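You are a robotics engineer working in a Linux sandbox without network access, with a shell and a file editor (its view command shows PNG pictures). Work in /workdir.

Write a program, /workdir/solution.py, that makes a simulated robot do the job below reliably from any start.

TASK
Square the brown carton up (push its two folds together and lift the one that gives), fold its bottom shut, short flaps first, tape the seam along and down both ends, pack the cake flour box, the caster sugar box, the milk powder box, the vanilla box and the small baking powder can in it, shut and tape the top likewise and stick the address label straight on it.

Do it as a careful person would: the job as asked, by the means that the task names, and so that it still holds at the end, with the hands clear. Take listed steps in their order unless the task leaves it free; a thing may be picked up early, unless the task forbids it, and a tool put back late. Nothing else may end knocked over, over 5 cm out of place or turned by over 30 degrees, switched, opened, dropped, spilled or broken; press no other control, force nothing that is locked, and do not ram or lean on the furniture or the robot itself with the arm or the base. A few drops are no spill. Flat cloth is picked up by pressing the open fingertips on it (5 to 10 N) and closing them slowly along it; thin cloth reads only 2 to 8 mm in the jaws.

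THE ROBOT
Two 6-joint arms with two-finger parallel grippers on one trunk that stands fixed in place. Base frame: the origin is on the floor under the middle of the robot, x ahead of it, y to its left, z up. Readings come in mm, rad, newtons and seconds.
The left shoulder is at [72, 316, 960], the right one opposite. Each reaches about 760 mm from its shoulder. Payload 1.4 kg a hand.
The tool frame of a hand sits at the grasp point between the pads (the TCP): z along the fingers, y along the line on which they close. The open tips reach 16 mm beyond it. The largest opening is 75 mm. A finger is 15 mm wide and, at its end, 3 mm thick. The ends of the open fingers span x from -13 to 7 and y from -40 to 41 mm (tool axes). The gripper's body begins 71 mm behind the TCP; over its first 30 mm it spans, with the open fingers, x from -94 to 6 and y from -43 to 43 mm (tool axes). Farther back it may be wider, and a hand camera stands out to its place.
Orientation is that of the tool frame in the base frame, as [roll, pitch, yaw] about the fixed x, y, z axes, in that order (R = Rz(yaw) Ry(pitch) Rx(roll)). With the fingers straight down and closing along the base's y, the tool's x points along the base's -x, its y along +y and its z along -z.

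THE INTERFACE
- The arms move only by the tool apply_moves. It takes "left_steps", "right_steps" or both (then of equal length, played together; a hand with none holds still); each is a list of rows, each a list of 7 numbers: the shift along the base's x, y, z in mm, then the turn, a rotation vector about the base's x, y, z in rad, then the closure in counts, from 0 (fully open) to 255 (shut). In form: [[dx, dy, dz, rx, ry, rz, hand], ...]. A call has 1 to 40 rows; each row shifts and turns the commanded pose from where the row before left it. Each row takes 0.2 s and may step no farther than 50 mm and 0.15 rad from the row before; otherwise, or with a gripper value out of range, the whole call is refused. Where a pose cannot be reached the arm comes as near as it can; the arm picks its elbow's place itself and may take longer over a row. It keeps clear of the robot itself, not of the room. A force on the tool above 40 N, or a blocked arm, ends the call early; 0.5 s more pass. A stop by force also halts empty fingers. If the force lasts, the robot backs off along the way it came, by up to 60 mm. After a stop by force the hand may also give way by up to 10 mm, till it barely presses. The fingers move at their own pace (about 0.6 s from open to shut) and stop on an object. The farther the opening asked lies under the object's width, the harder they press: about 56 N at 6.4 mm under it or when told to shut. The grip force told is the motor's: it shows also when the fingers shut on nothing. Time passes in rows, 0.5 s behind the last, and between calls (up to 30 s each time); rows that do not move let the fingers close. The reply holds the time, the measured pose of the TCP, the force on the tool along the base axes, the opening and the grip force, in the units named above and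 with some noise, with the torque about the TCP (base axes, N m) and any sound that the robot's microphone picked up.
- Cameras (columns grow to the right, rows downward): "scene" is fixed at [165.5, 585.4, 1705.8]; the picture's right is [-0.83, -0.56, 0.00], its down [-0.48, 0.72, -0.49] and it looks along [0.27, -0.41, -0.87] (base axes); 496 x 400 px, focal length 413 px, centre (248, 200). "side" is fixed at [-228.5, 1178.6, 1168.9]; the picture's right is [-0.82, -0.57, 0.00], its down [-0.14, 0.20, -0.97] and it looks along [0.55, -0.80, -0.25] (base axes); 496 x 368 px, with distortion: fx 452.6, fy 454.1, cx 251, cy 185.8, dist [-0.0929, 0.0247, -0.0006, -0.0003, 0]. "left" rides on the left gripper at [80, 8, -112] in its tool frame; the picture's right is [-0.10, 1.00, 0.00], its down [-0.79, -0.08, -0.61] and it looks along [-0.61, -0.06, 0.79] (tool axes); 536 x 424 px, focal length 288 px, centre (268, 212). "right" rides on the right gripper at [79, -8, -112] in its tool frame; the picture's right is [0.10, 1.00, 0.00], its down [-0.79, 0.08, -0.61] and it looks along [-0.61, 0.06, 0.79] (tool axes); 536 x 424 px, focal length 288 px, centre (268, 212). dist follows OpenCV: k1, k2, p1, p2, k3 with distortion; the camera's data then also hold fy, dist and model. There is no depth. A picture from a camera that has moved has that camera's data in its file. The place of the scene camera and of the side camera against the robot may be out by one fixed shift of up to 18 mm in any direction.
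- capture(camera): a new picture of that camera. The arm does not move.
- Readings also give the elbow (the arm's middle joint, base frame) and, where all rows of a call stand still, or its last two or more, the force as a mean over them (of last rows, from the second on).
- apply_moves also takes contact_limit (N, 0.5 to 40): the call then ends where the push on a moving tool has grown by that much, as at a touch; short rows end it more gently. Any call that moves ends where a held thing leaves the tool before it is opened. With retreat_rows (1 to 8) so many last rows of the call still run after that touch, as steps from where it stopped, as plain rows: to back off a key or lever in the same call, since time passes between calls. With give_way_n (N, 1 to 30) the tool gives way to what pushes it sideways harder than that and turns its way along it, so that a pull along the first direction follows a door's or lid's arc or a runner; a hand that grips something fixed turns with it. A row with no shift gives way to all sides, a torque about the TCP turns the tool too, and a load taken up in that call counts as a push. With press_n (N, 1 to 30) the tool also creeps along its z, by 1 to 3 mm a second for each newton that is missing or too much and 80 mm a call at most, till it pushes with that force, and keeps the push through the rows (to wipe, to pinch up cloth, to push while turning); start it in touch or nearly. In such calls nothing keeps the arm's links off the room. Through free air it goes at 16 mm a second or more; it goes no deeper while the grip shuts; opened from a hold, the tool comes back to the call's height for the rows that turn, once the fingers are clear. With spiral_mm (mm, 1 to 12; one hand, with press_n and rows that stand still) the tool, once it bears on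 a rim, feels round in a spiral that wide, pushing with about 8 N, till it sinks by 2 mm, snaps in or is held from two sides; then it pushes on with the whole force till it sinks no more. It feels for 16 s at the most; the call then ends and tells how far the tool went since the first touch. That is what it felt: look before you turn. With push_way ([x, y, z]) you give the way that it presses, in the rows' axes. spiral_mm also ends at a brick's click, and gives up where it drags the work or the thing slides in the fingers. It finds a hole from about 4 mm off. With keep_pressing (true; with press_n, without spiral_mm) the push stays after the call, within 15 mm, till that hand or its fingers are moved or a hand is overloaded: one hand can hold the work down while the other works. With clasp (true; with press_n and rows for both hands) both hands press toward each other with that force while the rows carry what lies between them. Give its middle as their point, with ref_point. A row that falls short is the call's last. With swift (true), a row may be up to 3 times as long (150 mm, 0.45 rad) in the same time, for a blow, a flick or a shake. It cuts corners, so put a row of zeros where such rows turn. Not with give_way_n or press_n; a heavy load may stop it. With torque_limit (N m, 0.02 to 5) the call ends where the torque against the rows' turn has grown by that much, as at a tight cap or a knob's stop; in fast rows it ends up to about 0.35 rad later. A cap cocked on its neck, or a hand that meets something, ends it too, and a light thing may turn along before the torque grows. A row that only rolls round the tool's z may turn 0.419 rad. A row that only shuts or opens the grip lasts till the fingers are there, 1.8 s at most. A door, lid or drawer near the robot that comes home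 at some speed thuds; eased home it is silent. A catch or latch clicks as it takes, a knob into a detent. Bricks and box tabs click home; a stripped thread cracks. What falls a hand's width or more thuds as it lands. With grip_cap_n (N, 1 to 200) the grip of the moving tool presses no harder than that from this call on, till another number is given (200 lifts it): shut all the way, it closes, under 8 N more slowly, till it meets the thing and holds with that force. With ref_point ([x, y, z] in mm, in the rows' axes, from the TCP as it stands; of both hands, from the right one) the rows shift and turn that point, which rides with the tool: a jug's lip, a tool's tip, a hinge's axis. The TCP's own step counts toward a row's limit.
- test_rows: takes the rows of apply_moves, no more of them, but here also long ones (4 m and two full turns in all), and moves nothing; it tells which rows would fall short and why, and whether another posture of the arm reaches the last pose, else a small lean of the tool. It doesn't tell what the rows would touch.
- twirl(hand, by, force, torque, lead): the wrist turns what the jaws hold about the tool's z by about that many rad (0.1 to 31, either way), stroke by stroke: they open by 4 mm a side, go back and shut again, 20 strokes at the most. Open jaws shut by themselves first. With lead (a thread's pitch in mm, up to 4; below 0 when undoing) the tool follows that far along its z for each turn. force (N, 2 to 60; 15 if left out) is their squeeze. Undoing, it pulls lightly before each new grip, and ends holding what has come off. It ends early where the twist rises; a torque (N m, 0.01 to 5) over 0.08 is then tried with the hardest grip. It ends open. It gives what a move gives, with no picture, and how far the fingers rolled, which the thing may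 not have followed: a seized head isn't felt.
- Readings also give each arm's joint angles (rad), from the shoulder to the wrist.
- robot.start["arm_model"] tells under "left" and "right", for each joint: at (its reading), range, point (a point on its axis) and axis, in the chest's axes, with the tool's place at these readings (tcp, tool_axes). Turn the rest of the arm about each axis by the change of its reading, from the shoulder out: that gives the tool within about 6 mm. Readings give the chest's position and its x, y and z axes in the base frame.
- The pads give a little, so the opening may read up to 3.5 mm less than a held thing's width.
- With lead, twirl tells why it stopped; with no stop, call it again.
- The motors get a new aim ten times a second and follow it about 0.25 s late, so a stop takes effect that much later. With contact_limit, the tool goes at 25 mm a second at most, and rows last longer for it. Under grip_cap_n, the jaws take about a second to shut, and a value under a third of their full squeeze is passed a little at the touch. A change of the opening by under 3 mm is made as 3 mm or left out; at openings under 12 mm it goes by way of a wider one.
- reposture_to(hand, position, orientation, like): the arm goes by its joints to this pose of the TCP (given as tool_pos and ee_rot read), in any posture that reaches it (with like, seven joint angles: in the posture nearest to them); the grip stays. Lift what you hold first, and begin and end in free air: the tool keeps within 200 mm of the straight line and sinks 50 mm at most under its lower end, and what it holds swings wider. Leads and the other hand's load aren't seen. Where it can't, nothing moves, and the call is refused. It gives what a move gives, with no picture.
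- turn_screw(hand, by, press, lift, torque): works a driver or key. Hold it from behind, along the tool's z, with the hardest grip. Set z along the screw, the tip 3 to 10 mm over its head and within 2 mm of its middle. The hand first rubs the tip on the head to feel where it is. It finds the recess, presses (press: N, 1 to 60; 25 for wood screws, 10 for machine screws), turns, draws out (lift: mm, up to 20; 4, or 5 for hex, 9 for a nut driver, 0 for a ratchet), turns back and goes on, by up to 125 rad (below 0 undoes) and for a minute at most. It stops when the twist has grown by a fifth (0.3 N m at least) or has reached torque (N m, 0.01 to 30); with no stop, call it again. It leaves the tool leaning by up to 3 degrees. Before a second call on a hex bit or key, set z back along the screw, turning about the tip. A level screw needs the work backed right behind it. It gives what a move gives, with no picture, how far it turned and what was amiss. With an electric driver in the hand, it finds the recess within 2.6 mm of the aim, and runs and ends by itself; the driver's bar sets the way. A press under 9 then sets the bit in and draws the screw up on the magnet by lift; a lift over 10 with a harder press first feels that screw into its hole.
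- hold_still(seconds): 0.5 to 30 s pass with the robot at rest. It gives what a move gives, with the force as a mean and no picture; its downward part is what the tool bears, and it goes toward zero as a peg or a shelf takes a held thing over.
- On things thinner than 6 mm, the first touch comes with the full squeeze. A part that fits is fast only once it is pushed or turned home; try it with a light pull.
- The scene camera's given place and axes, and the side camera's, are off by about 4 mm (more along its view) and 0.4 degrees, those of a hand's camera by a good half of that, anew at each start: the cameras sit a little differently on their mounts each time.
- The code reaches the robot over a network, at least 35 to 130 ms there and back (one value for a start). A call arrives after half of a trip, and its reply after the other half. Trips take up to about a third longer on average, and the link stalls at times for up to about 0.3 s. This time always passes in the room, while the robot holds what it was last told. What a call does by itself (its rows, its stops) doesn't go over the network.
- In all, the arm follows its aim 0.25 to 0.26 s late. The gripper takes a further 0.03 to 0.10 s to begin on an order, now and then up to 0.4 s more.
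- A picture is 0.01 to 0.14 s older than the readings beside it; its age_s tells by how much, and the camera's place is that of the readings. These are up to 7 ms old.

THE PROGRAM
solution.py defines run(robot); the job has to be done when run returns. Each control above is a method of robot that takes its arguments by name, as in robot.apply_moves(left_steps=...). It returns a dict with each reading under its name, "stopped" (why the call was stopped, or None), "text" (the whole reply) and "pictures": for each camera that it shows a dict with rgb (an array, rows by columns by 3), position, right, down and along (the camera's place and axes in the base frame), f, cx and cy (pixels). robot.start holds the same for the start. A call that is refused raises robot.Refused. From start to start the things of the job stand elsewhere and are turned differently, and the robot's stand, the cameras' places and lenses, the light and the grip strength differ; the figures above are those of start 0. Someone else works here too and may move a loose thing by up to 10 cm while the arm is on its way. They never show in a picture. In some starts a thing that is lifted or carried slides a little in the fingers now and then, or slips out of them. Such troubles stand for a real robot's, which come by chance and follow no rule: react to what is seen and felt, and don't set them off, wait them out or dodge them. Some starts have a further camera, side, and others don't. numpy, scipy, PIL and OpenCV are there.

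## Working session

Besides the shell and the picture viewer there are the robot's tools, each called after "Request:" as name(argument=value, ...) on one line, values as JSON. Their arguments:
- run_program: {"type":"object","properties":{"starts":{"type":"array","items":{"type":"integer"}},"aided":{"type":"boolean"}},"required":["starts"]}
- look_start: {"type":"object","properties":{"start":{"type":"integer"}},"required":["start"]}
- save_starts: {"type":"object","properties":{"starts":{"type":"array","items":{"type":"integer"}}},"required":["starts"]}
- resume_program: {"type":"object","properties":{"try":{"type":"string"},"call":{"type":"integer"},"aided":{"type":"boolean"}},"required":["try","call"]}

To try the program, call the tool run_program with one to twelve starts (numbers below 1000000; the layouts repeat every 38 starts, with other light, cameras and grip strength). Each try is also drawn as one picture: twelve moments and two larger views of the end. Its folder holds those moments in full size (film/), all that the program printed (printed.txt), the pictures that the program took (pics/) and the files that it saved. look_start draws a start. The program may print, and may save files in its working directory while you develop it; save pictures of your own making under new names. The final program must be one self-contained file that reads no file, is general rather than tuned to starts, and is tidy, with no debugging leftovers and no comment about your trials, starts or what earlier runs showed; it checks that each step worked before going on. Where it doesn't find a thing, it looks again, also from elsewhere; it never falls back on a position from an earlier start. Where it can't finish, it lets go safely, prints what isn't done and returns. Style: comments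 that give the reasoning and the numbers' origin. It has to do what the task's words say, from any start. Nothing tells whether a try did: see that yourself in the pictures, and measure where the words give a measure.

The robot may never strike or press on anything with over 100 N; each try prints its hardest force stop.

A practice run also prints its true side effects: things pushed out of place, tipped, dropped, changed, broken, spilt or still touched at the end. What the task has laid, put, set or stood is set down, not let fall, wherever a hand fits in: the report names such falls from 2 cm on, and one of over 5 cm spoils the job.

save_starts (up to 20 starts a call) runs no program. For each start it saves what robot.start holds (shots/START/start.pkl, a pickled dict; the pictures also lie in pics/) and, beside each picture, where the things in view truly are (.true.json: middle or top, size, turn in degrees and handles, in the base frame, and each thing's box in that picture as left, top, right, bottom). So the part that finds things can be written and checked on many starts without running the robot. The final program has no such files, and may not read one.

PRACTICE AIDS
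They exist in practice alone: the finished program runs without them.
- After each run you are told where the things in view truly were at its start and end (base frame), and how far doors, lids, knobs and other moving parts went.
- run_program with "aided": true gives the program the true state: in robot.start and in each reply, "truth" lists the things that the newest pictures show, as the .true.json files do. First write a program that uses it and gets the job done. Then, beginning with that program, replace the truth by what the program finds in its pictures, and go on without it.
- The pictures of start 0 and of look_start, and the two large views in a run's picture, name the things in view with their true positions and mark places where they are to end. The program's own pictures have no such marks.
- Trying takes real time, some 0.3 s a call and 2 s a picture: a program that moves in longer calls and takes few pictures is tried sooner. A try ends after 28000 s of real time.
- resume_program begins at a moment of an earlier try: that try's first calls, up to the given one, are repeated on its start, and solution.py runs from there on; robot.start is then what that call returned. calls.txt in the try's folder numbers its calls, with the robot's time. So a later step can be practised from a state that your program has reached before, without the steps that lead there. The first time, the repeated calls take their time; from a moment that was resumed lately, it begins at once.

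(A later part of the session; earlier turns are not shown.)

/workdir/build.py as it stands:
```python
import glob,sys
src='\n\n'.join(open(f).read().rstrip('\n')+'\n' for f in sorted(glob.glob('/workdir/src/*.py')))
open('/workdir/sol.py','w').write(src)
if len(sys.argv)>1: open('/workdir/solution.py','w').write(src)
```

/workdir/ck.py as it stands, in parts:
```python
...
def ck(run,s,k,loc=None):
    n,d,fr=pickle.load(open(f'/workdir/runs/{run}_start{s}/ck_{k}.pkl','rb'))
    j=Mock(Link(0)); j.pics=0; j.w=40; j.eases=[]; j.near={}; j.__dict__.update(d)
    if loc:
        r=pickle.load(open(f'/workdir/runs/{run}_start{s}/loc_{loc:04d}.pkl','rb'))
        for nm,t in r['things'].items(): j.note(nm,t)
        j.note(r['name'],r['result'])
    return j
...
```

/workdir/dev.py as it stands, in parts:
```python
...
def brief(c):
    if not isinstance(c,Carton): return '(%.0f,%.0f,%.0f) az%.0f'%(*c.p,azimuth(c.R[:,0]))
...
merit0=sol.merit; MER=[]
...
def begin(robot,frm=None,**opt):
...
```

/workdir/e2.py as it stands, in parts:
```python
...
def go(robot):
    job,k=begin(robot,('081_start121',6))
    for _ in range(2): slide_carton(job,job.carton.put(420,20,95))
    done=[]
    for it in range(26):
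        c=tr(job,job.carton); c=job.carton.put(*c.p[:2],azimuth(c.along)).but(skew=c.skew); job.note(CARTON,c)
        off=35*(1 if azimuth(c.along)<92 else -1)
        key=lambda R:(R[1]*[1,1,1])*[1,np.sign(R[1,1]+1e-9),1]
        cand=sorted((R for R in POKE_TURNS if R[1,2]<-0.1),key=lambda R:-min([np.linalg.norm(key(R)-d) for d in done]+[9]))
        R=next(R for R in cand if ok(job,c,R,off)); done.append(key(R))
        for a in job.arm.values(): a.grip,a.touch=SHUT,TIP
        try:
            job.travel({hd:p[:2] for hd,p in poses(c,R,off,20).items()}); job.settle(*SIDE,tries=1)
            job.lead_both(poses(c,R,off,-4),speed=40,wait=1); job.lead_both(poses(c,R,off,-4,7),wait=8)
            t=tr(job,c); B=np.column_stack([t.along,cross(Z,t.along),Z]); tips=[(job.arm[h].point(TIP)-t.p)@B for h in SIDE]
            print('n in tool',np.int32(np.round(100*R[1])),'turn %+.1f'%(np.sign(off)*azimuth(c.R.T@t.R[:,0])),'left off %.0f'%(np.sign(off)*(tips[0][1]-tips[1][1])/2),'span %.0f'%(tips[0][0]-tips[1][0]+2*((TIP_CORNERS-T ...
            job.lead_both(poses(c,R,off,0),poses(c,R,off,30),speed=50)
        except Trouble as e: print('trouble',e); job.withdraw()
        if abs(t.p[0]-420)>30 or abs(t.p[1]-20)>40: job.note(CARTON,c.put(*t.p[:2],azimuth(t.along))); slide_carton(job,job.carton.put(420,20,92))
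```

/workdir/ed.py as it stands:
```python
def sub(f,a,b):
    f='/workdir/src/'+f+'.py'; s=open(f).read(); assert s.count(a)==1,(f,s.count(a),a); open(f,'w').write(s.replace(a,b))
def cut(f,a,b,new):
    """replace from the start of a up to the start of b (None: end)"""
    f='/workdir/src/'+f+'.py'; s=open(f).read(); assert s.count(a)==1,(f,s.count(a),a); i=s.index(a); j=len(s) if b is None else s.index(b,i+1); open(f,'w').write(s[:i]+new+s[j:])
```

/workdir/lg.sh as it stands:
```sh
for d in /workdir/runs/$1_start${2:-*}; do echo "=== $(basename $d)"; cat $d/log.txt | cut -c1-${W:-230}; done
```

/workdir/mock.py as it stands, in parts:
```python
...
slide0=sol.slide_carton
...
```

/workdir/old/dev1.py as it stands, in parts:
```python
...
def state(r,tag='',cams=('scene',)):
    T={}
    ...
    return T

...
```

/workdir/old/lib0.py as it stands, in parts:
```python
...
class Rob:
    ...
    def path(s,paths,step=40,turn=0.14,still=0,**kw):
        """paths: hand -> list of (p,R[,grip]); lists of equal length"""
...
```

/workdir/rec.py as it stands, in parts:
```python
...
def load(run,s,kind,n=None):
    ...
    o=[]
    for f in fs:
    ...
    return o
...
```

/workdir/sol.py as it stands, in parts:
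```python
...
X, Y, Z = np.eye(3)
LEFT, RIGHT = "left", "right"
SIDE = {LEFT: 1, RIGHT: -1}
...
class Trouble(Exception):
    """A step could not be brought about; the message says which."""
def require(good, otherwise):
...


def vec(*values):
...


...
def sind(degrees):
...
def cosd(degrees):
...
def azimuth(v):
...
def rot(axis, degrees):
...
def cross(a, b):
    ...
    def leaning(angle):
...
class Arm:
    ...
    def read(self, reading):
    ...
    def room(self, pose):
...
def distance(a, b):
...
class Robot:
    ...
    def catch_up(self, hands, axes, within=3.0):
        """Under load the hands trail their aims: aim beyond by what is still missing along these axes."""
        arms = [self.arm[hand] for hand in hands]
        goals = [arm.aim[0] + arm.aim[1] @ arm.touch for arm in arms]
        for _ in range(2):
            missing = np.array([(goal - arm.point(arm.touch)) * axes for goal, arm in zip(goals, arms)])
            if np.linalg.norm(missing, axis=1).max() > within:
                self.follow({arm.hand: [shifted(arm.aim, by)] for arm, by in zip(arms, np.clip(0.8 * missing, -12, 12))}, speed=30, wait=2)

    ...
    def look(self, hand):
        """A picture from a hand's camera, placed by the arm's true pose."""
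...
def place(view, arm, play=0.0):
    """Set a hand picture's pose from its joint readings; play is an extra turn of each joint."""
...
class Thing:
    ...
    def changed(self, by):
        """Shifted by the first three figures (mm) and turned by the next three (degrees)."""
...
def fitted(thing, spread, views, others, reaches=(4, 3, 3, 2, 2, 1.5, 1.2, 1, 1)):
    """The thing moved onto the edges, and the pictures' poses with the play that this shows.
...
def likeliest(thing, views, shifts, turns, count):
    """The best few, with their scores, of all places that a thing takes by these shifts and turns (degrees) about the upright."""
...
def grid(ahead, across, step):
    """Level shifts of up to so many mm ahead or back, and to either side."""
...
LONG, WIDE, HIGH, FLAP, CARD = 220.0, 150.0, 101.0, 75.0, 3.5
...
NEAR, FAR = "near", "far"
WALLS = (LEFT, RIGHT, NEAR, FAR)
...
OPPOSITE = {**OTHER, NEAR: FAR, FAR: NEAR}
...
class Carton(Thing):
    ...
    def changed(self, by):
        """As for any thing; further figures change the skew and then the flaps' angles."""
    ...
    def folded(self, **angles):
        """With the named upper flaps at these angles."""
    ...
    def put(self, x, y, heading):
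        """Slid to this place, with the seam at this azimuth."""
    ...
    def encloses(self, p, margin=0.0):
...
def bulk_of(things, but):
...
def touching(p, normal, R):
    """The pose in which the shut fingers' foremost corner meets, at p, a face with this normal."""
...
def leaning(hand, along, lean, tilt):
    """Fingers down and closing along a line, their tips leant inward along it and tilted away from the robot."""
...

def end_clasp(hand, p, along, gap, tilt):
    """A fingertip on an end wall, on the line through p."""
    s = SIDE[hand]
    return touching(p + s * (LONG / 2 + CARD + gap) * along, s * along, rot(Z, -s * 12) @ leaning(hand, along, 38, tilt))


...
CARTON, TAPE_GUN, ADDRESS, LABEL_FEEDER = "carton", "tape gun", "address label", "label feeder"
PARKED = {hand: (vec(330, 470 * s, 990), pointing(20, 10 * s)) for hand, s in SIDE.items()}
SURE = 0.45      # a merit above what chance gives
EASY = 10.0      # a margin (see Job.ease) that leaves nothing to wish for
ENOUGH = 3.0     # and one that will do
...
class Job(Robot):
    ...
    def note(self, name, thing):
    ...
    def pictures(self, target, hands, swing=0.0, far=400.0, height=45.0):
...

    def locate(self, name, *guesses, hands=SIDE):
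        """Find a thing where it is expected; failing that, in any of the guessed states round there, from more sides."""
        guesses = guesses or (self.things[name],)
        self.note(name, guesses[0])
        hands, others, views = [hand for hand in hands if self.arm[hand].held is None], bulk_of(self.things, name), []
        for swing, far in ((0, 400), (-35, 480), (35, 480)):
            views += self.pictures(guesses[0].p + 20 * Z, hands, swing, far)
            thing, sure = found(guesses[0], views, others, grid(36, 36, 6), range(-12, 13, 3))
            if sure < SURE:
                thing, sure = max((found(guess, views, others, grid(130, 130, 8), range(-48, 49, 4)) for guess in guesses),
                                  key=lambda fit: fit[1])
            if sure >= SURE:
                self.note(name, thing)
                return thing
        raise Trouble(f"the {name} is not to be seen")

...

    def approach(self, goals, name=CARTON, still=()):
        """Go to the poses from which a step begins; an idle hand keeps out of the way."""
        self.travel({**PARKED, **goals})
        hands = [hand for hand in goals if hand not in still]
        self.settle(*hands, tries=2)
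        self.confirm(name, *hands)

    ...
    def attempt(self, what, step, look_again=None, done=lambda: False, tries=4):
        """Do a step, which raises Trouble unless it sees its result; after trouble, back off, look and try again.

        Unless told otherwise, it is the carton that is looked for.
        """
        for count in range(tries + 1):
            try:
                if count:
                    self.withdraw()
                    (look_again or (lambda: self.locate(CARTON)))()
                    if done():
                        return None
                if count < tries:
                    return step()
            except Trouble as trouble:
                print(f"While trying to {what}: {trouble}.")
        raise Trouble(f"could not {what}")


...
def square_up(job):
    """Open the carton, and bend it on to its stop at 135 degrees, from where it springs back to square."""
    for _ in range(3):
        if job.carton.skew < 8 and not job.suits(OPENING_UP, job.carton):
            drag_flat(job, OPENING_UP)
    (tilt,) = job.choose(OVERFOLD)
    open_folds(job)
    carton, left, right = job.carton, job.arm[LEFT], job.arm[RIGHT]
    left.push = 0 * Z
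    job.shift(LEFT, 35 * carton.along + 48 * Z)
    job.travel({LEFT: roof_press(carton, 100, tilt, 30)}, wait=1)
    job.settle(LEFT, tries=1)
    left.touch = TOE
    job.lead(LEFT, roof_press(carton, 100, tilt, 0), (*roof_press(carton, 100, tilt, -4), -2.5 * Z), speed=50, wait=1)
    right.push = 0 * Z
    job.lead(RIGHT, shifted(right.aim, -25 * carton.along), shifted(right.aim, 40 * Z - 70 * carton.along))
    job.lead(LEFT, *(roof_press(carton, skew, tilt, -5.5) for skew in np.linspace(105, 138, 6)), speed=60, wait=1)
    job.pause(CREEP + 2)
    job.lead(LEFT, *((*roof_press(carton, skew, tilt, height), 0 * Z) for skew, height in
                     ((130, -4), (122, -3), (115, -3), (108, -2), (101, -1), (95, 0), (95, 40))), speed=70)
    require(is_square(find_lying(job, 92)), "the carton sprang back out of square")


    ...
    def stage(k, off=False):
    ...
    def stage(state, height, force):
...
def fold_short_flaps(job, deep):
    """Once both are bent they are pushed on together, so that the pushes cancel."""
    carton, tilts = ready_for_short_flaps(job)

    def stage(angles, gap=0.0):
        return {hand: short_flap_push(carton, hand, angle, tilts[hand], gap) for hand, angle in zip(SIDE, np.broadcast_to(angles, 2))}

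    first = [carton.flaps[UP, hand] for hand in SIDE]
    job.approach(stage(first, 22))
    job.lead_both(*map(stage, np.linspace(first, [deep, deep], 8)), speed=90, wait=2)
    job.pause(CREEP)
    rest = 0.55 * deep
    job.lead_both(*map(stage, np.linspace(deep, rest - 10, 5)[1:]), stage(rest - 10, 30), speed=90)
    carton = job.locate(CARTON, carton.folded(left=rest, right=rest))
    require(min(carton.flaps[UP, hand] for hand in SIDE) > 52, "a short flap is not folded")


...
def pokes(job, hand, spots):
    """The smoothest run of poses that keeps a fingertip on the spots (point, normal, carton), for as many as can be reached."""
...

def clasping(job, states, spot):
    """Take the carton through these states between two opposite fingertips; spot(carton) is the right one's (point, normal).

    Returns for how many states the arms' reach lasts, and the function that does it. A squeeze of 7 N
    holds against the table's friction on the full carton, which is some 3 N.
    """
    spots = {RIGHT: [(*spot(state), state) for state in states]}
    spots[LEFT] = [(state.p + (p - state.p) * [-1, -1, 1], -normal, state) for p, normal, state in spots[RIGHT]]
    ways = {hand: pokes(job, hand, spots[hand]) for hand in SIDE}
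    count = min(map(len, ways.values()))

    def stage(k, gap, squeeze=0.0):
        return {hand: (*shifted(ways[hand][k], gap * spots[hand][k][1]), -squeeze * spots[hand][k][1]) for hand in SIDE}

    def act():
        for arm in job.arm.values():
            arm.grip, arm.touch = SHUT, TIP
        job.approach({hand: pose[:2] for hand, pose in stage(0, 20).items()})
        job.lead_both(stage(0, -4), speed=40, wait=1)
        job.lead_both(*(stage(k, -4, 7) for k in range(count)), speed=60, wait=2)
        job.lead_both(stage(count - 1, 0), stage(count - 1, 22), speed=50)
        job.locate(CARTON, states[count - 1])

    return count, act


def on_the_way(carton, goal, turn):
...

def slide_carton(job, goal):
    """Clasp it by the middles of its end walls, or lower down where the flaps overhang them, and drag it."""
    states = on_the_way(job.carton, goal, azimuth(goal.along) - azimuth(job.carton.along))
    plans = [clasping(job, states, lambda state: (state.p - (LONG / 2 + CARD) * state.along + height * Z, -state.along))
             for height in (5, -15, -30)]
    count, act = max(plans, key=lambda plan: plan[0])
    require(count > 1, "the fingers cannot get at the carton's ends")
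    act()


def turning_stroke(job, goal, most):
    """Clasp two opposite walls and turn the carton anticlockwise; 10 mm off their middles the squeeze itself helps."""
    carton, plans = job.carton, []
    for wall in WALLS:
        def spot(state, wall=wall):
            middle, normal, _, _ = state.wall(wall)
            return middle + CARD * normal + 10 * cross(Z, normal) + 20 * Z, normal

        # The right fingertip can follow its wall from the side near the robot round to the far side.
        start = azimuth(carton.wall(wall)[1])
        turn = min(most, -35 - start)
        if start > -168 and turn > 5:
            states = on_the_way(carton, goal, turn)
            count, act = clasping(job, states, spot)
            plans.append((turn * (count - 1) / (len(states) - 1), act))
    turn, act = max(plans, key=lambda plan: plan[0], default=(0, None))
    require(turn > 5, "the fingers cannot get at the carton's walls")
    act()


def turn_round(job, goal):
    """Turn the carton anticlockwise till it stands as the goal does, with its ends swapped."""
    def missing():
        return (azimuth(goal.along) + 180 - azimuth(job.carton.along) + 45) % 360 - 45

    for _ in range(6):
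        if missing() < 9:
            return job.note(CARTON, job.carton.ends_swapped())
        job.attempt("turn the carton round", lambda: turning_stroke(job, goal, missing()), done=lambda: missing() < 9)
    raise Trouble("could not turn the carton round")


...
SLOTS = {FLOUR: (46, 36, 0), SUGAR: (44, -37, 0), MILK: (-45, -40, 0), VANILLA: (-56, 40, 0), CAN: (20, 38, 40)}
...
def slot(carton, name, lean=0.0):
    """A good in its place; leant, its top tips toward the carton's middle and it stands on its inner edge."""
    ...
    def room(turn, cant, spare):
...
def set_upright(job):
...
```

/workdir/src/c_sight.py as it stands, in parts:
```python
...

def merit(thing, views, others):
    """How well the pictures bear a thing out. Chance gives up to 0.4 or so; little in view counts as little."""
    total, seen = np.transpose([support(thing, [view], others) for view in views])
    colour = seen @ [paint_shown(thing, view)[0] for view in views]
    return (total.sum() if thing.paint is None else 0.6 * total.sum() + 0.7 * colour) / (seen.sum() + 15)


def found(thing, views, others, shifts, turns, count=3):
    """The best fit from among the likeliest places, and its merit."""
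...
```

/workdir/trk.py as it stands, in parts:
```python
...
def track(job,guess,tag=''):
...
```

```bash
cd /workdir && export OPENBLAS_NUM_THREADS=1 && python3 - <<'E'
from ck import *
np.set_printoptions(precision=2,suppress=True,linewidth=170)
for lean in (38,33):
  for yaw in (12,0):
    o=[]
    for hand,t in ((LEFT,10),(LEFT,20),(LEFT,34),(RIGHT,34),(RIGHT,45)):
        s=SIDE[hand]; R=rot(Z,-s*yaw+1e-9)@leaning(hand,Y,lean,t); n=s*Y@R; o.append('%s%d %s %.2f'%(hand[0],t,n,abs(n[1]/n[2])))
    print(lean,yaw,*o)
E
grep -h -A1 "find_rolled" runs/08[01]_start*/log.txt | grep find_rolled | cut -c1-120; grep -h "turn_over:2[0-9]" runs/081_start*/moves.txt | cut -c1-160 | head -40
```

```text
38 12 l10 [ 0.2   0.75 -0.63] 1.19 l20 [ 0.2   0.73 -0.66] 1.10 l34 [ 0.17  0.7  -0.69] 1.01 r34 [ 0.17 -0.7  -0.69] 1.01 r45 [ 0.15 -0.68 -0.72] 0.95
38 0 l10 [-0.    0.79 -0.62] 1.28 l20 [-0.    0.79 -0.62] 1.28 l34 [-0.    0.79 -0.62] 1.28 r34 [ 0.   -0.79 -0.62] 1.28 r45 [ 0.   -0.79 -0.62] 1.28
33 12 l10 [ 0.2   0.8  -0.56] 1.42 l20 [ 0.2   0.78 -0.59] 1.32 l34 [ 0.17  0.76 -0.63] 1.20 r34 [ 0.17 -0.76 -0.63] 1.20 r45 [ 0.15 -0.74 -0.66] 1.13
33 0 l10 [-0.    0.84 -0.54] 1.54 l20 [-0.    0.84 -0.54] 1.54 l34 [-0.    0.84 -0.54] 1.54 r34 [ 0.   -0.84 -0.54] 1.54 r45 [ 0.   -0.84 -0.54] 1.54
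#428 find_rolled:2 carton (428,52,792) az127 sk91 -1,3,3,-0 m0.57/2v 2s d(1,-1,-0) r(-0,1,0.3) sk-1 -1,1,2,-0
#346 find_rolled:2 carton (422,10,792) az116 sk93 -2,-1,2,-0 m0.63/2v 2s d(2,-3,-0) r(0,0,0.7) sk1 -2,0,1,-0
#329 find_rolled:2 carton (408,34,792) az116 sk93 -3,-0,2,1 m0.56/2v 2s d(7,-1,-1) r(1,0,0.4) sk1 -3,-0,1,0
#354 find_rolled:2 carton (493,92,792) az120 sk92 -2,1,2,-2 m0.60/2v 7s d(5,-1,-0) r(0,1,0.4) sk-0 -2,1,1,-2
421 turn_over:21  l[391 150 888] e[3 3 1] r[ 0 -1  1] F[-3  4 -4] w0.0 r[515 -42 881] e[-2  0 -2] r[ 0  1 -1] F[ 2 -5 -3] w0.0
422 turn_over:23  l[329 130 886] e[0 1 0] r[0 0 1] F[1 4 0] w0.0 r[463 -56 883] e[ 0  0 -1] r[0 0 0] F[ 8 -5 -1] w0.0
423 turn_over:24  l[377 161 836] e[3 0 4] r[-1 -1  0] F[-8  5  3] w0.0 r[513 -24 838] e[5 1 9] r[ 1 -1 -1] F[-4 -6  1] w0.0
424 turn_over:25  l[360 184 831] e[ 2  1 -1] r[0 0 1] F[ 4 -1 -2] w0.0 r[526 -48 832] e[2 0 4] r[ 0 -1  0] F[-7  0  0] w0.0
339 turn_over:21  l[425 104 883] e[ 2  1 -3] r[ 0 -1  0] F[-3  5 -4] w0.0 r[533 -98 880] e[-2 -1 -4] r[ 0  1 -1] F[ 2 -5 -3] w0.0
340 turn_over:23  l[339  97 884] e[ 3  0 -3] r[ 0 -1  1] F[1 5 0] w0.0 r[ 453 -101  881] e[ 1 -3 -3] r[0 0 0] F[ 7 -6 -1] w0.0
341 turn_over:24  l[393 126 837] e[10  0  5] r[ 0 -3  0] F[-7  7  2] w0.0 r[504 -75 830] e[ 4 -4  2] r[ 0 -1 -1] F[-3 -6  1] w0.0
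342 turn_over:25  l[371 148 831] e[ 1 -2 -1] r[ 0 -1  0] F[ 3 -2 -1] w0.0 r[516 -95 829] e[2 0 1] r[ 0 -1  0] F[-6  1  1] w0.0
322 turn_over:21  l[423 161 883] e[ 2  0 -4] r[0 0 0] F[-3  4 -4] w0.0 r[531 -39 888] e[1 0 5] r[1 0 0] F[ 2 -5 -2] w0.0
323 turn_over:23  l[316 118 883] e[ 5  0 -3] r[0 0 1] F[2 5 0] w0.0 r[433 -78 887] e[5 1 3] r[ 1 -2  1] F[ 7 -4  0] w0.0
324 turn_over:24  l[369 144 836] e[10 -1  4] r[ 0 -2  0] F[-6  4  1] w0.0 r[482 -53 833] e[ 6 -2  4] r[ 0 -1 -1] F[-2 -6  0] w0.0
325 turn_over:25  l[349 168 830] e[ 4 -1 -2] r[0 0 0] F[ 3 -2 -2] w0.0 r[493 -75 833] e[3 0 5] r[ 1 -1  0] F[-5  0  0] w0.0
347 turn_over:21  l[391 152 892] e[ 4 -1  5] r[-1 -2  0] F[-3  3 -3] w0.0 r[510 -39 883] e[1 0 0] r[1 0 0] F[ 2 -5 -3] w0.0
348 turn_over:23  l[331 127 890] e[ 2 -2  3] r[-1 -1  0] F[0 5 0] w0.0 r[466 -56 882] e[ 3  0 -1] r[ 1 -1  0] F[ 9 -3 -1] w0.0
349 turn_over:24  l[380 157 840] e[ 6 -4  8] r[-1 -2 -1] F[-7  4  2] w0.0 r[518 -22 841] e[10  3 13] r[ 2 -2  0] F[-3 -6  2] w0.0
350 turn_over:25  l[360 181 835] e[ 2 -3  3] r[ 0 -1  0] F[ 3 -1 -2] w0.0 r[527 -48 831] e[3 0 3] r[ 1 -1  0] F[-8  0  0] w0.0
```

```bash
cd /workdir && export OPENBLAS_NUM_THREADS=1 && python3 - <<'E'
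from ed import *
cut('k_move','def clasping','    def stage(k, gap','''def clasping(job, states, wall, height, asides):
    """Take the carton through these states between the right fingertip on a wall and the left one opposite.

    They lie so far over the walls' middles and, anticlockwise, aside of them. Returns for how many states the arms' reach
    lasts, and the function that does it. A squeeze of 8 N holds 5 N; the table's friction on the full carton is some 2 N.
    """
    def spot(state, name, aside):
        middle, normal, _, _ = state.wall(name)
        return middle + CARD * normal + aside * cross(Z, normal) + height * Z, normal, state

    spots = {hand: [spot(state, name, aside) for state in states] for hand, name, aside in zip(SIDE, (OPPOSITE[wall], wall), asides)}
    ways = {hand: pokes(job, hand, spots[hand]) for hand in SIDE}
    count = min(map(len, ways.values()))

''')
sub('k_move','stage(k, -4, 7)','stage(k, -4, 8)')
cut('k_move','def slide_carton','def turn_round','''def slide_carton(job, goal):
    """Clasp it by the middles of its end walls; where flaps overhang them, lower down, nearer, or by its long walls."""
    states, plans = on_the_way(job.carton, goal, azimuth(goal.along) - azimuth(job.carton.along)), []
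    for wall, height, aside in ((RIGHT, 5, 0), (RIGHT, -25, 0), (NEAR, 10, 0), (RIGHT, -20, 45), (NEAR, 10, 50), (FAR, 10, 0)):
        plans.append(clasping(job, states, wall, height, (aside, -aside)))
        if plans[-1][0] == len(states):
            break
    count, act = max(plans, key=lambda plan: plan[0])
    require(count > 1, "the fingers cannot get at the carton's walls")
    act()


def turning_stroke(job, goal, most):
    """Clasp two opposite walls and turn the carton anticlockwise; 6 mm off their middles the squeeze itself helps."""
    carton, plans = job.carton, []
    for wall in WALLS:
        # The right fingertip can follow its wall from the side near the robot round to the far side.
        start = azimuth(carton.wall(wall)[1])
        turn = min(most, -35 - start)
        if start > -168 and turn > 5:
            states = on_the_way(carton, goal, turn)
            count, act = clasping(job, states, wall, 20, (6, 6))
            plans.append((turn * (count - 1) / (len(states) - 1), act))
    turn, act = max(plans, key=lambda plan: plan[0], default=(0, None))
    require(turn > 5, "the fingers cannot get at the carton's walls")
    act()


''')
cut('f_poses','def end_clasp',None,'''def end_clasp(hand, p, along, gap, tilt):
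    """One corner of a fingertip on an end wall, on the line through p. Leant by 34 degrees, the finger still holds."""
    s = SIDE[hand]
    return touching(p + s * (LONG / 2 + CARD + gap) * along, s * along, rot(Z, -s * 12) @ leaning(hand, along, 34 - 12 * sind(tilt), tilt))
''')
E
python3 build.py; cat > t2.py <<'E'
from ck import *
import sol,time
np.set_printoptions(precision=2,suppress=True,linewidth=170)
for hand,t in ((LEFT,10),(LEFT,20),(LEFT,34),(RIGHT,34),(RIGHT,45)):
    n=SIDE[hand]*Y@end_clasp(hand,0*Z,Y,0,t)[1]; print(n,abs(n[1]/n[2]))
c0=sol.clasping
def cl(job,states,*a):
    t=time.time(); r=c0(job,states,*a); print('    ',a,r[0],len(states),'%.1fs'%(time.time()-t)); return r
sol.clasping=cl
j=ck('081',121,8); c0_=j.carton
for a,b in (((504,97,116),(454,98,119)),((490,122,115),(460,40,112)),((524,45,110),(460,40,112)),((440,0,100),(420,80,125))):
    j.note(CARTON,c0_.put(*a)); print(a,b)
    try: slide0(j,c0_.put(*b))
    except Trouble as e: print(e)
for k in (6,10):
  for a in ((465,45,120),(430,20,110),(480,100,105),(400,60,125)):
    j=ck('081',121,k); j.note(CARTON,j.carton.put(*a)); print('turn',k,a); turn_round(j,j.carton); print(j.near)
E
python3 - < t2.py
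```

```text
[ 0.2   0.81 -0.55] 1.4808848556660499
[ 0.2   0.81 -0.55] 1.4795640628314537
[ 0.17  0.82 -0.55] 1.478768472160108
[ 0.17 -0.82 -0.55] 1.478768472160108
[ 0.15 -0.82 -0.55] 1.4790890180307963
(504, 97, 116) (454, 98, 119)
     ('right', 5, (0, 0)) 0 3 0.1s
     ('right', -25, (0, 0)) 1 3 0.2s
     ('near', 10, (0, 0)) 3 3 0.2s
(490, 122, 115) (460, 40, 112)
     ('right', 5, (0, 0)) 0 3 0.1s
     ('right', -25, (0, 0)) 0 3 0.1s
     ('near', 10, (0, 0)) 3 3 0.2s
(524, 45, 110) (460, 40, 112)
     ('right', 5, (0, 0)) 0 3 0.1s
     ('right', -25, (0, 0)) 0 3 0.1s
     ('near', 10, (0, 0)) 0 3 0.2s
     ('right', -20, (45, -45)) 1 3 0.2s
     ('near', 10, (50, -50)) 0 3 0.2s
     ('far', 10, (0, 0)) 0 3 0.1s
the fingers cannot get at the carton's walls
(440, 0, 100) (420, 80, 125)
     ('right', 5, (0, 0)) 0 4 0.1s
     ('right', -25, (0, 0)) 0 4 0.1s
     ('near', 10, (0, 0)) 0 4 0.2s
     ('right', -20, (45, -45)) 1 4 0.2s
     ('near', 10, (50, -50)) 0 4 0.2s
     ('far', 10, (0, 0)) 0 4 0.2s
the fingers cannot get at the carton's walls
turn 6 (465, 45, 120)
     ('right', 20, (6, 6)) 4 4 0.5s
     ('near', 20, (6, 6)) 10 10 1.2s
     ('left', 20, (6, 6)) 7 7 0.8s
{}
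turn 6 (430, 20, 110)
     ('right', 20, (6, 6)) 5 5 0.6s
     ('near', 20, (6, 6)) 10 10 1.2s
     ('left', 20, (6, 6)) 6 6 0.7s
{}
turn 6 (480, 100, 105)
     ('right', 20, (6, 6)) 5 5 0.5s
     ('near', 20, (6, 6)) 0 11 0.6s
     ('near', 20, (6, 6)) 8 8 0.9s
     ('left', 20, (6, 6)) 6 6 0.7s
{}
turn 6 (400, 60, 125)
     ('right', 20, (6, 6)) 4 4 0.5s
     ('near', 20, (6, 6)) 9 9 1.1s
     ('left', 20, (6, 6)) 7 7 0.8s
{}
turn 10 (465, 45, 120)
     ('right', 20, (6, 6)) 4 4 0.5s
     ('near', 20, (6, 6)) 10 10 1.1s
     ('left', 20, (6, 6)) 7 7 0.7s
{}
turn 10 (430, 20, 110)
     ('right', 20, (6, 6)) 5 5 0.5s
     ('near', 20, (6, 6)) 10 10 1.1s
     ('left', 20, (6, 6)) 6 6 0.7s
{}
turn 10 (480, 100, 105)
     ('right', 20, (6, 6)) 5 5 0.5s
     ('near', 20, (6, 6)) 0 11 0.6s
     ('near', 20, (6, 6)) 8 8 0.8s
     ('left', 20, (6, 6)) 6 6 0.6s
{'act:r|leaflet': 1}
turn 10 (400, 60, 125)
     ('right', 20, (6, 6)) 4 4 0.4s
     ('near', 20, (6, 6)) 9 9 1.0s
     ('left', 20, (6, 6)) 7 7 0.7s
{}
```

```bash
cd /workdir && export OPENBLAS_NUM_THREADS=1 && cat > t2.py <<'E'
from ck import *
import sol,time
j=ck('081',121,8); c=j.carton.folded(left=-36,right=-36,near=-10,far=-10)
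for n in ('leaflet',): del j.room.things[n]
C=[(RIGHT,5,0),(RIGHT,-25,0),(RIGHT,-36,0),(RIGHT,-30,30),(RIGHT,-30,55),(RIGHT,-15,60),(RIGHT,10,60),(RIGHT,-30,-55),(NEAR,10,0),(NEAR,30,0),(NEAR,-15,0),(NEAR,10,-50),(NEAR,10,-90),(NEAR,10,60),(NEAR,-25,-90)]
print(C)
for hd in (97,108,120,130):
    for y in (-40,40,120):
        o=''
        for x in (390,430,470,500,530):
            s=c.put(x,y,hd); o+=' | '
            for k,(wall,h,a) in enumerate(C):
                r=0
                for hand,w,sg in ((RIGHT,wall,-1),(LEFT,OPPOSITE[wall],1)):
                    m,n,_,_=s.wall(w); r+=(1 if hand==LEFT else 2)*len(pokes(j,hand,[(m+CARD*n+h*Z+sg*a*cross(Z,n),n,s)]))
                o+='.lr#'[r]+' '*(k==7)
        print('  h%3d y%4d'%(hd,y),o)
E
python3 - < t2.py
```

```text
[('right', 5, 0), ('right', -25, 0), ('right', -36, 0), ('right', -30, 30), ('right', -30, 55), ('right', -15, 60), ('right', 10, 60), ('right', -30, -55), ('near', 10, 0), ('near', 30, 0), ('near', -15, 0), ('near', 10, -50), ('near', 10, -90), ('near', 10, 60), ('near', -25, -90)]
  h 97 y -40  | .r#....l r.#rr#r | .ll.l##. rrrrrrr | .llll##. rrrrrrr | .lllll#. rrrrrrr | .lllll#. rrrrrr.
  h 97 y  40  | .r#...rl rr#rr#r | ..lr###. rrrrrrr | .ll.###. rrrrrrr | .l#ll##. rrrrrrr | .##ll##. rrrrrrr
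  h 97 y 120  | .r#r..r. rrrrrrr | .r#r#rr. rrrrrrr | .##r###. rrrrrrr | .######. rrrrrrr | .######. rrrrrrr
  h108 y -40  | .....rrl ###rrlr | ..l.r##l ###rr#r | .lllll#. rr#rr#r | .lllll#. rrrrr#. | .lllll#. rrrrrr.
  h108 y  40  | ...rrrrl ###rrlr | ..l..##l rr#rr#r | .l#.l##. rr#rr#r | .##ll##. rrrrrrr | .l#ll##. rrrrrrr
  h108 y 120  | .rrrrrrl ###rrlr | .r#rrr#l rrrrr#r | .r#r###. rrrrrrr | .##r###. rrrrrrr | .######. rrrrrrr
  h120 y -40  | ....rrrl ######r | ..l...#l ###rr#r | .lllll#l ###rr#. | .lllll#l ###rr#. | .lllllll rr#rr#.
  h120 y  40  | .....rrl ######r | ..#..r#l ###rr#r | .l#.l##l ###rr#r | .l##l##l ###rr#r | .lll###l rr#rr#r
  h120 y 120  | .rrrrrrl ######r | .r#rrr#l ###rr#r | .r#r###l ###rr#r | .r#r###l rr#rr#r | .######. rrrrr#r
  h130 y -40  | .....rrl ####### | ..#...rl ######r | ..l.ll#l ####r#. | .ll.llll ###rr#. | .lllllll ###rr#r
  h130 y  40  | ..r..rrl ####### | ..#..rrl ######r | .llr###l ####r#r | .lll###l ###rr#r | .lll###l ###rr#r
  h130 y 120  | .rrrrrrl ####### | .r#rrrrl ######r | .r#r###l ###rr#r | .##r###l ###rr#r | .######l ###rr#r
```

```bash
cd /workdir && export OPENBLAS_NUM_THREADS=1 && python3 - <<'E'
from ed import *
sub('k_move','((RIGHT, 5, 0), (RIGHT, -25, 0), (NEAR, 10, 0), (RIGHT, -20, 45), (NEAR, 10, 50), (FAR, 10, 0))','((RIGHT, 5, 0), (NEAR, 10, 0), (RIGHT, 10, 56), (NEAR, 10, 60), (RIGHT, -30, 0))')
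sub('k_move','where flaps overhang them, lower down, nearer, or by its long walls.','where flaps overhang them, by its long walls, or beside or under the flaps.')
sub('k_move','''    for _ in range(2):
        carton = job.carton
        if not job.suits''','''    for _ in range(3):
        carton = job.carton
        if not job.suits''')
E
python3 build.py; cat > e1.py <<'E'
from dev import *
import dev,sol
from trk import track
def go(robot):
    job,k=begin(robot,('081_start121',6))
    slide_carton(job,job.carton.put(455,45,120))
    turn_round(job,job.carton)
    lb=job.lead_both
    def lead(*a,**k):
        lb(*a,**k)
        if sys._getframe(1).f_code.co_name=='turn_over': track(job,job.carton)
    job.lead_both=lead
    bp=job.standing_place
    def sp(*a,**k): r=bp(*a,**k); print('goal',brief(r)); return r
    job.standing_place=sp
    set_upright(job)
E
cat > solution.py <<E
import sys; sys.path.insert(0,'/workdir')
from e1 import *
def run(robot): go(robot)
E
python3 -c "import solution" && echo ok
```

```text
ok
```

Request:
resume_program(try="081_start121", call=326, aided=true)

```text
start 121: the program ran to its end; ended at 828 s after 65 calls; force stops 0; side effects: none; picture: runs/085_start121/film.png
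truly, at the start (base frame, mm): brown carton middle [445.0, 136.0, 742.0], turned -93.0 degrees; cake flour box middle [555.0, 425.0, 764.0], turned -90.0 degrees; brown carton inside top [401.0, 139.0, 818.0], turned -93.0 degrees; caster sugar box middle [470.0, 425.0, 761.0], turned -90.0 degrees; milk powder box middle [393.0, 470.0, 759.0], turned -90.0 degrees; vanilla box middle [325.0, 465.0, 758.0], turned -90.0 degrees; small baking powder can middle [360.0, 367.0, 764.0], turned -90.0 degrees; address label middle [344.0, -357.0, 823.0], turned -91.0 degrees; brown carton back bottom flap middle [349.0, -9.0, 751.0], turned to 0.0 degrees (shut 90.0, open 0.0); brown carton right bottom flap middle [351.0, -44.0, 744.0], turned to -0.0 degrees (shut 90.0, open 0.0); brown carton front bottom flap middle [357.0, 141.0, 742.0], turned to 0.0 degrees (shut 90.0, open 0.0); white goods tray middle [445.0, 425.0, 746.0], turned -90.0 degrees; brown carton back wall middle [437.0, -13.0, 751.0], turned to 178.0 degrees (shut 90.0, open 0.0); brown carton left bottom flap middle [362.0, 176.0, 748.0], turned to 0.0 degrees (shut 90.0, open 0.0); brown carton left wall middle [447.0, 171.0, 748.0], turned to 2.0 degrees (shut 90.0, open 0.0); brown carton back top flap middle [526.0, -18.0, 751.0], turned to 0.0 degrees (shut 90.0, open 0.0)
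truly, at the end (base frame, mm): brown carton middle [495.0, 115.0, 792.0], turned -54.0 degrees; cake flour box middle [555.0, 425.0, 764.0], turned -90.0 degrees; brown carton inside top [433.0, 70.0, 748.0], turned -54.0 degrees; caster sugar box middle [470.0, 425.0, 761.0], turned -90.0 degrees; milk powder box middle [393.0, 470.0, 759.0], turned -90.0 degrees; vanilla box middle [325.0, 465.0, 758.0], turned -90.0 degrees; small baking powder can middle [360.0, 367.0, 764.0], turned -90.0 degrees; address label middle [344.0, -357.0, 823.0], turned -91.0 degrees; brown carton back top flap middle [375.0, 21.0, 881.0], turned to 1.0 degrees (shut 90.0, open 0.0); brown carton left top flap middle [369.0, 159.0, 877.0], turned to 0.0 degrees (shut 90.0, open 0.0); brown carton right top flap middle [500.0, -23.0, 877.0], turned to -0.0 degrees (shut 90.0, open 0.0); brown carton back wall middle [374.0, 21.0, 792.0], turned to 92.4 degrees (shut 90.0, open 0.0); brown carton left wall middle [369.0, 159.0, 792.0], turned to 87.6 degrees (shut 90.0, open 0.0); brown carton front top flap middle [495.0, 115.0, 881.0], turned to 0.6 degrees (shut 90.0, open 0.0); brown carton right wall middle [500.0, -23.0, 792.0], turned to 87.6 degrees (shut 90.0, open 0.0); brown carton left bottom flap middle [393.0, 128.0, 746.0], turned to 89.9 degrees (shut 90.0, open 0.0)
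truly, parts that move: brown carton back bottom flap turns from 90 (shut) to 0 (open) degrees: 0 at the start, 0 to 90.3 on the way, 90.2 at the end; brown carton right bottom flap turns from 90 (shut) to 0 (open) degrees: -0 at the start, -0 to 90 on the way, 89.9 at the end; brown carton front bottom flap turns from 90 (shut) to 0 (open) degrees: 0 at the start, 0 to 90.3 on the way, 90.2 at the end; brown carton back wall turns from 90 (shut) to 0 (open) degrees: 178 at the start, 92.4 to 178 on the way, 92.4 at the end; brown carton left bottom flap turns from 90 (shut) to 0 (open) degrees: 0 at the start, 0 to 90.1 on the way, 89.9 at the end; brown carton left wall turns from 90 (shut) to 0 (open) degrees: 2 at the start, 2 to 87.6 on the way, 87.6 at the end; brown carton back top flap turns from 90 (shut) to 0 (open) degrees: 0 at the start, 0 to 1 on the way, 1 at the end; brown carton right wall turns from 90 (shut) to 0 (open) degrees: 87.6 at the start, 87.6 to 87.6 on the way, 87.6 at the end
```

```bash
cd /workdir; W=200 bash lg.sh 085
```

```text
=== 085_start121
#338 act:7 carton (453,42,865) az121 sk87 90,90,90,90 m0.57/2v 1s d(3,2,-1) r(0,1,0.1) sk-1 0,0,-0,-0
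#351 act:7 carton (454,40,866) az-125 sk88 90,90,90,90 m0.47/2v 1s d(2,-1,0) r(-0,1,-0.3) sk-0 0,0,-0,-0
#364 act:7 carton (453,40,866) az-59 sk87 90,90,90,90 m0.54/2v 1s d(4,1,-0) r(-0,1,0.3) sk-0 0,0,-0,-0
goal (430,60,794) az125 sk93 0,-0,0,1
 371 th0 pitch-0 p [451  37 866] low1 tips [114 -26 -46] [-113  -23  -48] h81 fl [0, 0, 0, 0]
 373 th0 pitch-0 p [451  37 866] low1 tips [114 -25 -46] [-112  -22  -48] h81 fl [0, 0, 0, 0]
 375 th19 pitch1 p [476  49 887] low1 tips [114 -23 -47] [-112  -20  -47] h114 fl [0, 0, 0, 0]
 377 th152 pitch2 p [445  35 846] low-44 tips [115 -16 -40] [-112  -20  -38] h152 fl [0, 0, 0, 1]
 379 th150 pitch1 p [402  36 845] low19 tips [115 -16 -40] [-113  -20  -37] h149 fl [0, 0, 0, 1]
 381 th176 pitch-0 p [432  56 797] low-2 tips [115 -18 -37] [-112  -22  -36] h96 fl [0, 0, 0, 1]
 383 th180 pitch-0 p [430  57 792] low-2 tips [142 -17 -41] [-141  -16  -42] h94 fl [0, 0, 0, 1]
#387 find_rolled:2 carton (432,58,794) az124 sk92 -1,2,3,1 m0.58/2v 2s d(2,-0,2) r(0,0,0.0) sk-0 -1,2,2,1
   tape .............
```

```bash
cd /workdir && export OPENBLAS_NUM_THREADS=1 && cat rec.py && cat > t2.py <<'E'
from dev import *
import glob,collections
D=collections.defaultdict(list); rng=np.random.default_rng(0)
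for f in sorted(glob.glob('runs/08[01]_start*/con_*.pkl')):
    r=pickle.load(open(f,'rb'))
    if not r['views'] or r['true'] is None: continue
    nm=r['name']; t=r['things'][nm]; others=bulk_of(r['things'],nm)
    if np.linalg.norm((t.p-r['true'].p)[:2])>12: print('moved',f,r['merit'],r['true'].p-t.p); continue
    o=[r['merit'][0]]
    for d in (20,35,60):
        a=rng.uniform(0,360); g=t.changed(vec(d*cosd(a),d*sind(a),0,0,0,rng.normal()*3))
        o.append(merit0(*fitted(g,(2,2,2,0,0,1),r['views'],others),others))
    D[r['where'].split(':')[0]].append(o)
for k,v in D.items():
    v=np.array(v)*100; print('%-22s n%3d'%(k,len(v)),'true',np.int32(np.percentile(v[:,0],[0,10,50])),*['| %d:%s'%(d,np.int32(np.percentile(v[:,i+1],[50,90,100]))) for i,d in enumerate((20,35,60))])
E
python3 - < t2.py
```

```text
from ds import *
import dev
def load(run,s,kind,n=None):
    fs=sorted(glob.glob(f'/workdir/runs/{run}_start{s}/{kind}_*.pkl'))
    if n is not None: fs=[f for f in fs if int(f[-8:-4])==n]
    o=[]
    for f in fs:
        r=pickle.load(open(f,'rb')); r['n']=int(f[-8:-4]); r['tag']=f'{run}/{s}/{r["n"]}'; o.append(r)
    return o
def pic(v,things,others=[],scale=1): return np.ascontiguousarray(draw(v,things,others,scale))
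moved runs/081_start106/con_0381.pkl [np.float64(-0.011675175948197596)] [-45.9  -3.9   0.3]
moved runs/081_start106/con_0404.pkl [np.float64(0.29116564247524335)] [  1.1 -17.1  -1.6]
moved runs/081_start106/con_0428.pkl [np.float64(-0.002493269817054754)] [-32.8  -5.4  -0.3]
moved runs/081_start106/con_0478.pkl [np.float64(0.045545545998317505)] [-22.1 -13.6   0.5]
moved runs/081_start106/con_0520.pkl [np.float64(0.07933572093162496)] [-10.9 -14.4   0. ]
moved runs/081_start106/con_0598.pkl [np.float64(0.02514035498011815)] [ -76.2 -134.6    0.6]
moved runs/081_start106/con_0640.pkl [np.float64(0.0)] [  4.9 157.9  -0.5]
record                 n174 true [24 36 49] | 20:[21 37 52] | 35:[15 28 42] | 60:[13 22 42]
```

```bash
cd /workdir && export OPENBLAS_NUM_THREADS=1 && cat > t2.py <<'E'
from dev import *
import glob,collections
rng=np.random.default_rng(0); out=[]; t0=time.time()
def test(t,views,others):
    here=merit0(*fitted(t,(2,2,2,0,0,1),views,others),others)
    sh=grid(104,104,8); sh=sh[np.linalg.norm(sh,axis=1)>15]
    fits=[fitted(g,(5,5,2,0,0,3),views,others,(4,3,2,1.5,1.2,1)) for _,g in likeliest(t,views,sh,vec(-6,0,6),2)]
    return here,max([merit0(*f,others) for f in fits if np.linalg.norm(f[0].p-t.p)>13]+[0])
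for f in sorted(glob.glob('runs/08[01]_start*/con_*.pkl')):
    r=pickle.load(open(f,'rb'))
    if not r['views'] or r['true'] is None: continue
    nm=r['name']; t=r['things'][nm]; others=bulk_of(r['things'],nm)
    if np.linalg.norm((t.p-r['true'].p)[:2])>12: print('moved',f,np.round(test(t,r['views'],others),2)); continue
    o=[test(t,r['views'],others)]
    for d in (25,60):
        a=rng.uniform(0,360); o.append(test(t.changed(vec(d*cosd(a),d*sind(a),0,0,0,rng.normal()*3)),r['views'],others))
    out.append((f,nm,o))
pickle.dump(out,open('v/con.pkl','wb')); print(time.time()-t0)
A=np.array([o for _,_,o in out])
for lo,mg,hi in ((.3,9,.3),(.22,9,.22),(.15,.0,.45),(.15,.03,.45),(.18,.05,.45),(.18,.05,.55),(.2,.08,.45)):
    al=(A[...,0]<lo)|((A[...,0]<hi)&(A[...,1]>A[...,0]+mg)); print(lo,mg,hi,'false',al[:,0].sum(),'missed',(~al[:,1]).sum(),(~al[:,2]).sum(),'of',len(A))
E
python3 - < t2.py
```

```text
moved runs/081_start106/con_0381.pkl [-0.   0.4]
moved runs/081_start106/con_0404.pkl [0.3 0.4]
moved runs/081_start106/con_0428.pkl [-0.   0.6]
moved runs/081_start106/con_0478.pkl [0.1 0.5]
moved runs/081_start106/con_0520.pkl [0.1 0.6]
moved runs/081_start106/con_0598.pkl [0.  0.1]
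moved runs/081_start106/con_0640.pkl [0. 0.]
173.39610385894775
0.3 9 0.3 false 4 missed 17 4 of 174
0.22 9 0.22 false 0 missed 58 18 of 174
0.15 0.0 0.45 false 6 missed 1 0 of 174
0.15 0.03 0.45 false 1 missed 3 0 of 174
0.18 0.05 0.45 false 0 missed 4 2 of 174
0.18 0.05 0.55 false 0 missed 4 2 of 174
0.2 0.08 0.45 false 0 missed 9 3 of 174
```

```bash
cd /workdir && export OPENBLAS_NUM_THREADS=1 && python3 - <<'E'
from ed import *
cut('g_job','    def locate(self','    def approach(self','''    def locate(self, name, *guesses, hands=SIDE, sides=1):
        """Find a thing where it is expected; failing that, in any of the guessed states round there, from more sides."""
        guesses = guesses or (self.things[name],)
        self.note(name, guesses[0])
        hands, others, views = [hand for hand in hands if self.arm[hand].held is None], bulk_of(self.things, name), []
        for side, (swing, far) in enumerate(((0, 400), (-35, 480), (35, 480)), 1):
            views += self.pictures(guesses[0].p + 20 * Z, hands, swing, far)
            if side < sides:
                continue
            thing, sure = found(guesses[0], views, others, grid(36, 36, 6), range(-12, 13, 3))
            if sure < SURE:
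                thing, sure = max((found(guess, views, others, grid(130, 130, 8), range(-48, 49, 4)) for guess in guesses),
                                  key=lambda fit: fit[1])
            if sure >= SURE:
                self.note(name, thing)
                return thing
        raise Trouble(f"the {name} is not to be seen")

    def locate_with(self, neighbours, name, *guesses, hands):
        """A thing that is found elsewhere may have been moved with all that stands by it."""
        before = self.things[name]
        if np.linalg.norm(self.locate(name, *guesses, hands=hands).p - before.p) > 15:
            for other in neighbours:
                with suppress(Trouble):
                    self.locate(other, hands=hands)
        return self.things[name]

    def confirm(self, name, *hands):
        """A last look from close by: someone may have moved the thing while the hands were on their way.

        Such a look shows little, so it is not repeated if one from afar has since found the thing at the same place.
        """
        thing, doubted, self.doubted = self.things[name], self.doubted, None
        if doubted is None or distance(doubted.pose, thing.pose) > 12:
            if not stays(thing, [self.look(hand) for hand in hands], bulk_of(self.things, name)):
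                self.doubted = thing
                raise Trouble(f"the {name} is not where it was")

''')
sub('g_job','SURE = 0.45      # a merit above what chance gives\n','')
sub('g_job','(look_again or (lambda: self.locate(CARTON)))()','(look_again or (lambda: self.locate(CARTON, sides=2)))()')
sub('c_sight','''def merit(thing, views, others):
    """How well the pictures bear a thing out. Chance gives up to 0.4 or so; little in view counts as little."""''','''SURE = 0.45    # chance gives a merit of up to 0.4 or so


def merit(thing, views, others):
    """How well the pictures bear a thing out; little in view counts as little."""''')
s=open('src/c_sight.py').read()
s+='''

def stays(thing, views, others):
    """Whether a thing is still in its place. Shifted along its edges it keeps much of its merit, so other places are tried too."""
    here, shifts = merit(*fitted(thing, (2, 2, 2, 0, 0, 1), views, others), others), grid(104, 104, 8)
    if not 0.18 < here < SURE:
        return here >= SURE
    guesses = likeliest(thing, views, shifts[np.linalg.norm(shifts, axis=1) > 15], vec(-6, 0, 6), 2)
    fits = [fitted(guess, (5, 5, 2, 0, 0, 3), views, others, (4, 3, 2, 1.5, 1.2, 1)) for _, guess in guesses]
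    return all(merit(*fit, others) < here + 0.04 or np.linalg.norm(fit[0].p - thing.p) < 13 for fit in fits)
'''
open('src/c_sight.py','w').write(s)
sub('i_shut','for hand in SIDE) > 52,','for hand in SIDE) > 35,')
E
python3 build.py; cat > t2.py <<'E'
from dev import *
import glob,collections
# lies_inside: merits of goods that are there and that are not
for f in sorted(glob.glob('runs/08[01]_start*/ins_*.pkl')):
    r=pickle.load(open(f,'rb')); c=r['things'][CARTON]; o=''; T=r['views'][0].truth
    for nm in SLOTS:
        if nm!=r['name'] and nm in r['packed']: o+='      -      '; continue
        g,m=found(slot(c,nm),r['views'][:1],bulk_of(r['things'],nm),grid(24,24,6),range(-12,13,4))
        m2=found(slot(c,nm),r['views'],bulk_of(r['things'],nm),grid(150,150,6),range(0,180,10)) if len(r['views'])>1 else None
        o+=' %s%.2f %s '%('*' if nm==r['name'] else ' ',m,'%.2f%s'%(m2[1],'i' if c.encloses(m2[0].p) else 'o') if m2 else '     ')
    print(f[5:-4],o)
E
python3 - < t2.py
```

```text
081_start101/ins_0489  *0.73         0.22         0.12         0.15         0.14       
081_start101/ins_0516       -       *0.79         0.18         0.16         0.13       
081_start101/ins_0549       -            -       *0.53         0.15         0.14       
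081_start101/ins_0576       -            -            -       *0.58         0.13       
081_start101/ins_0603       -            -            -            -       *0.56       
081_start106/ins_0424  *0.71         0.15         0.12         0.14         0.08       
081_start106/ins_0462       -       *0.64         0.14         0.14         0.11       
081_start106/ins_0516       -            -       *0.39 0.47i   0.17 0.29i   0.08 0.45o 
081_start106/ins_0556       -            -            -       *0.37 0.39i   0.11 0.47i 
081_start106/ins_0567       -            -            -       *0.39 0.41i   0.11 0.43i 
081_start111/ins_0385  *0.69         0.19         0.15         0.14         0.09       
081_start111/ins_0410       -       *0.80         0.16         0.15         0.09       
081_start111/ins_0440       -            -       *0.41 0.42i   0.15 0.31i   0.11 0.52i 
081_start111/ins_0451       -            -       *0.42 0.39i   0.13 0.30i   0.11 0.46i 
081_start111/ins_0471       -            -       *0.42 0.43i   0.13 0.30i   0.10 0.52i 
081_start111/ins_0491       -            -       *0.43 0.44i   0.12 0.32i   0.12 0.52i 
081_start111/ins_0511       -            -       *0.36 0.37i   0.12 0.32i   0.11 0.51i 
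081_start121/ins_0412  *0.73         0.18         0.13         0.14         0.16       
081_start121/ins_0438       -       *0.71         0.15         0.17         0.11       
081_start121/ins_0488       -            -       *0.60         0.18         0.11       
081_start121/ins_0515       -            -            -       *0.45         0.12       
081_start121/ins_0545       -            -            -            -       *0.29 0.45i 
```

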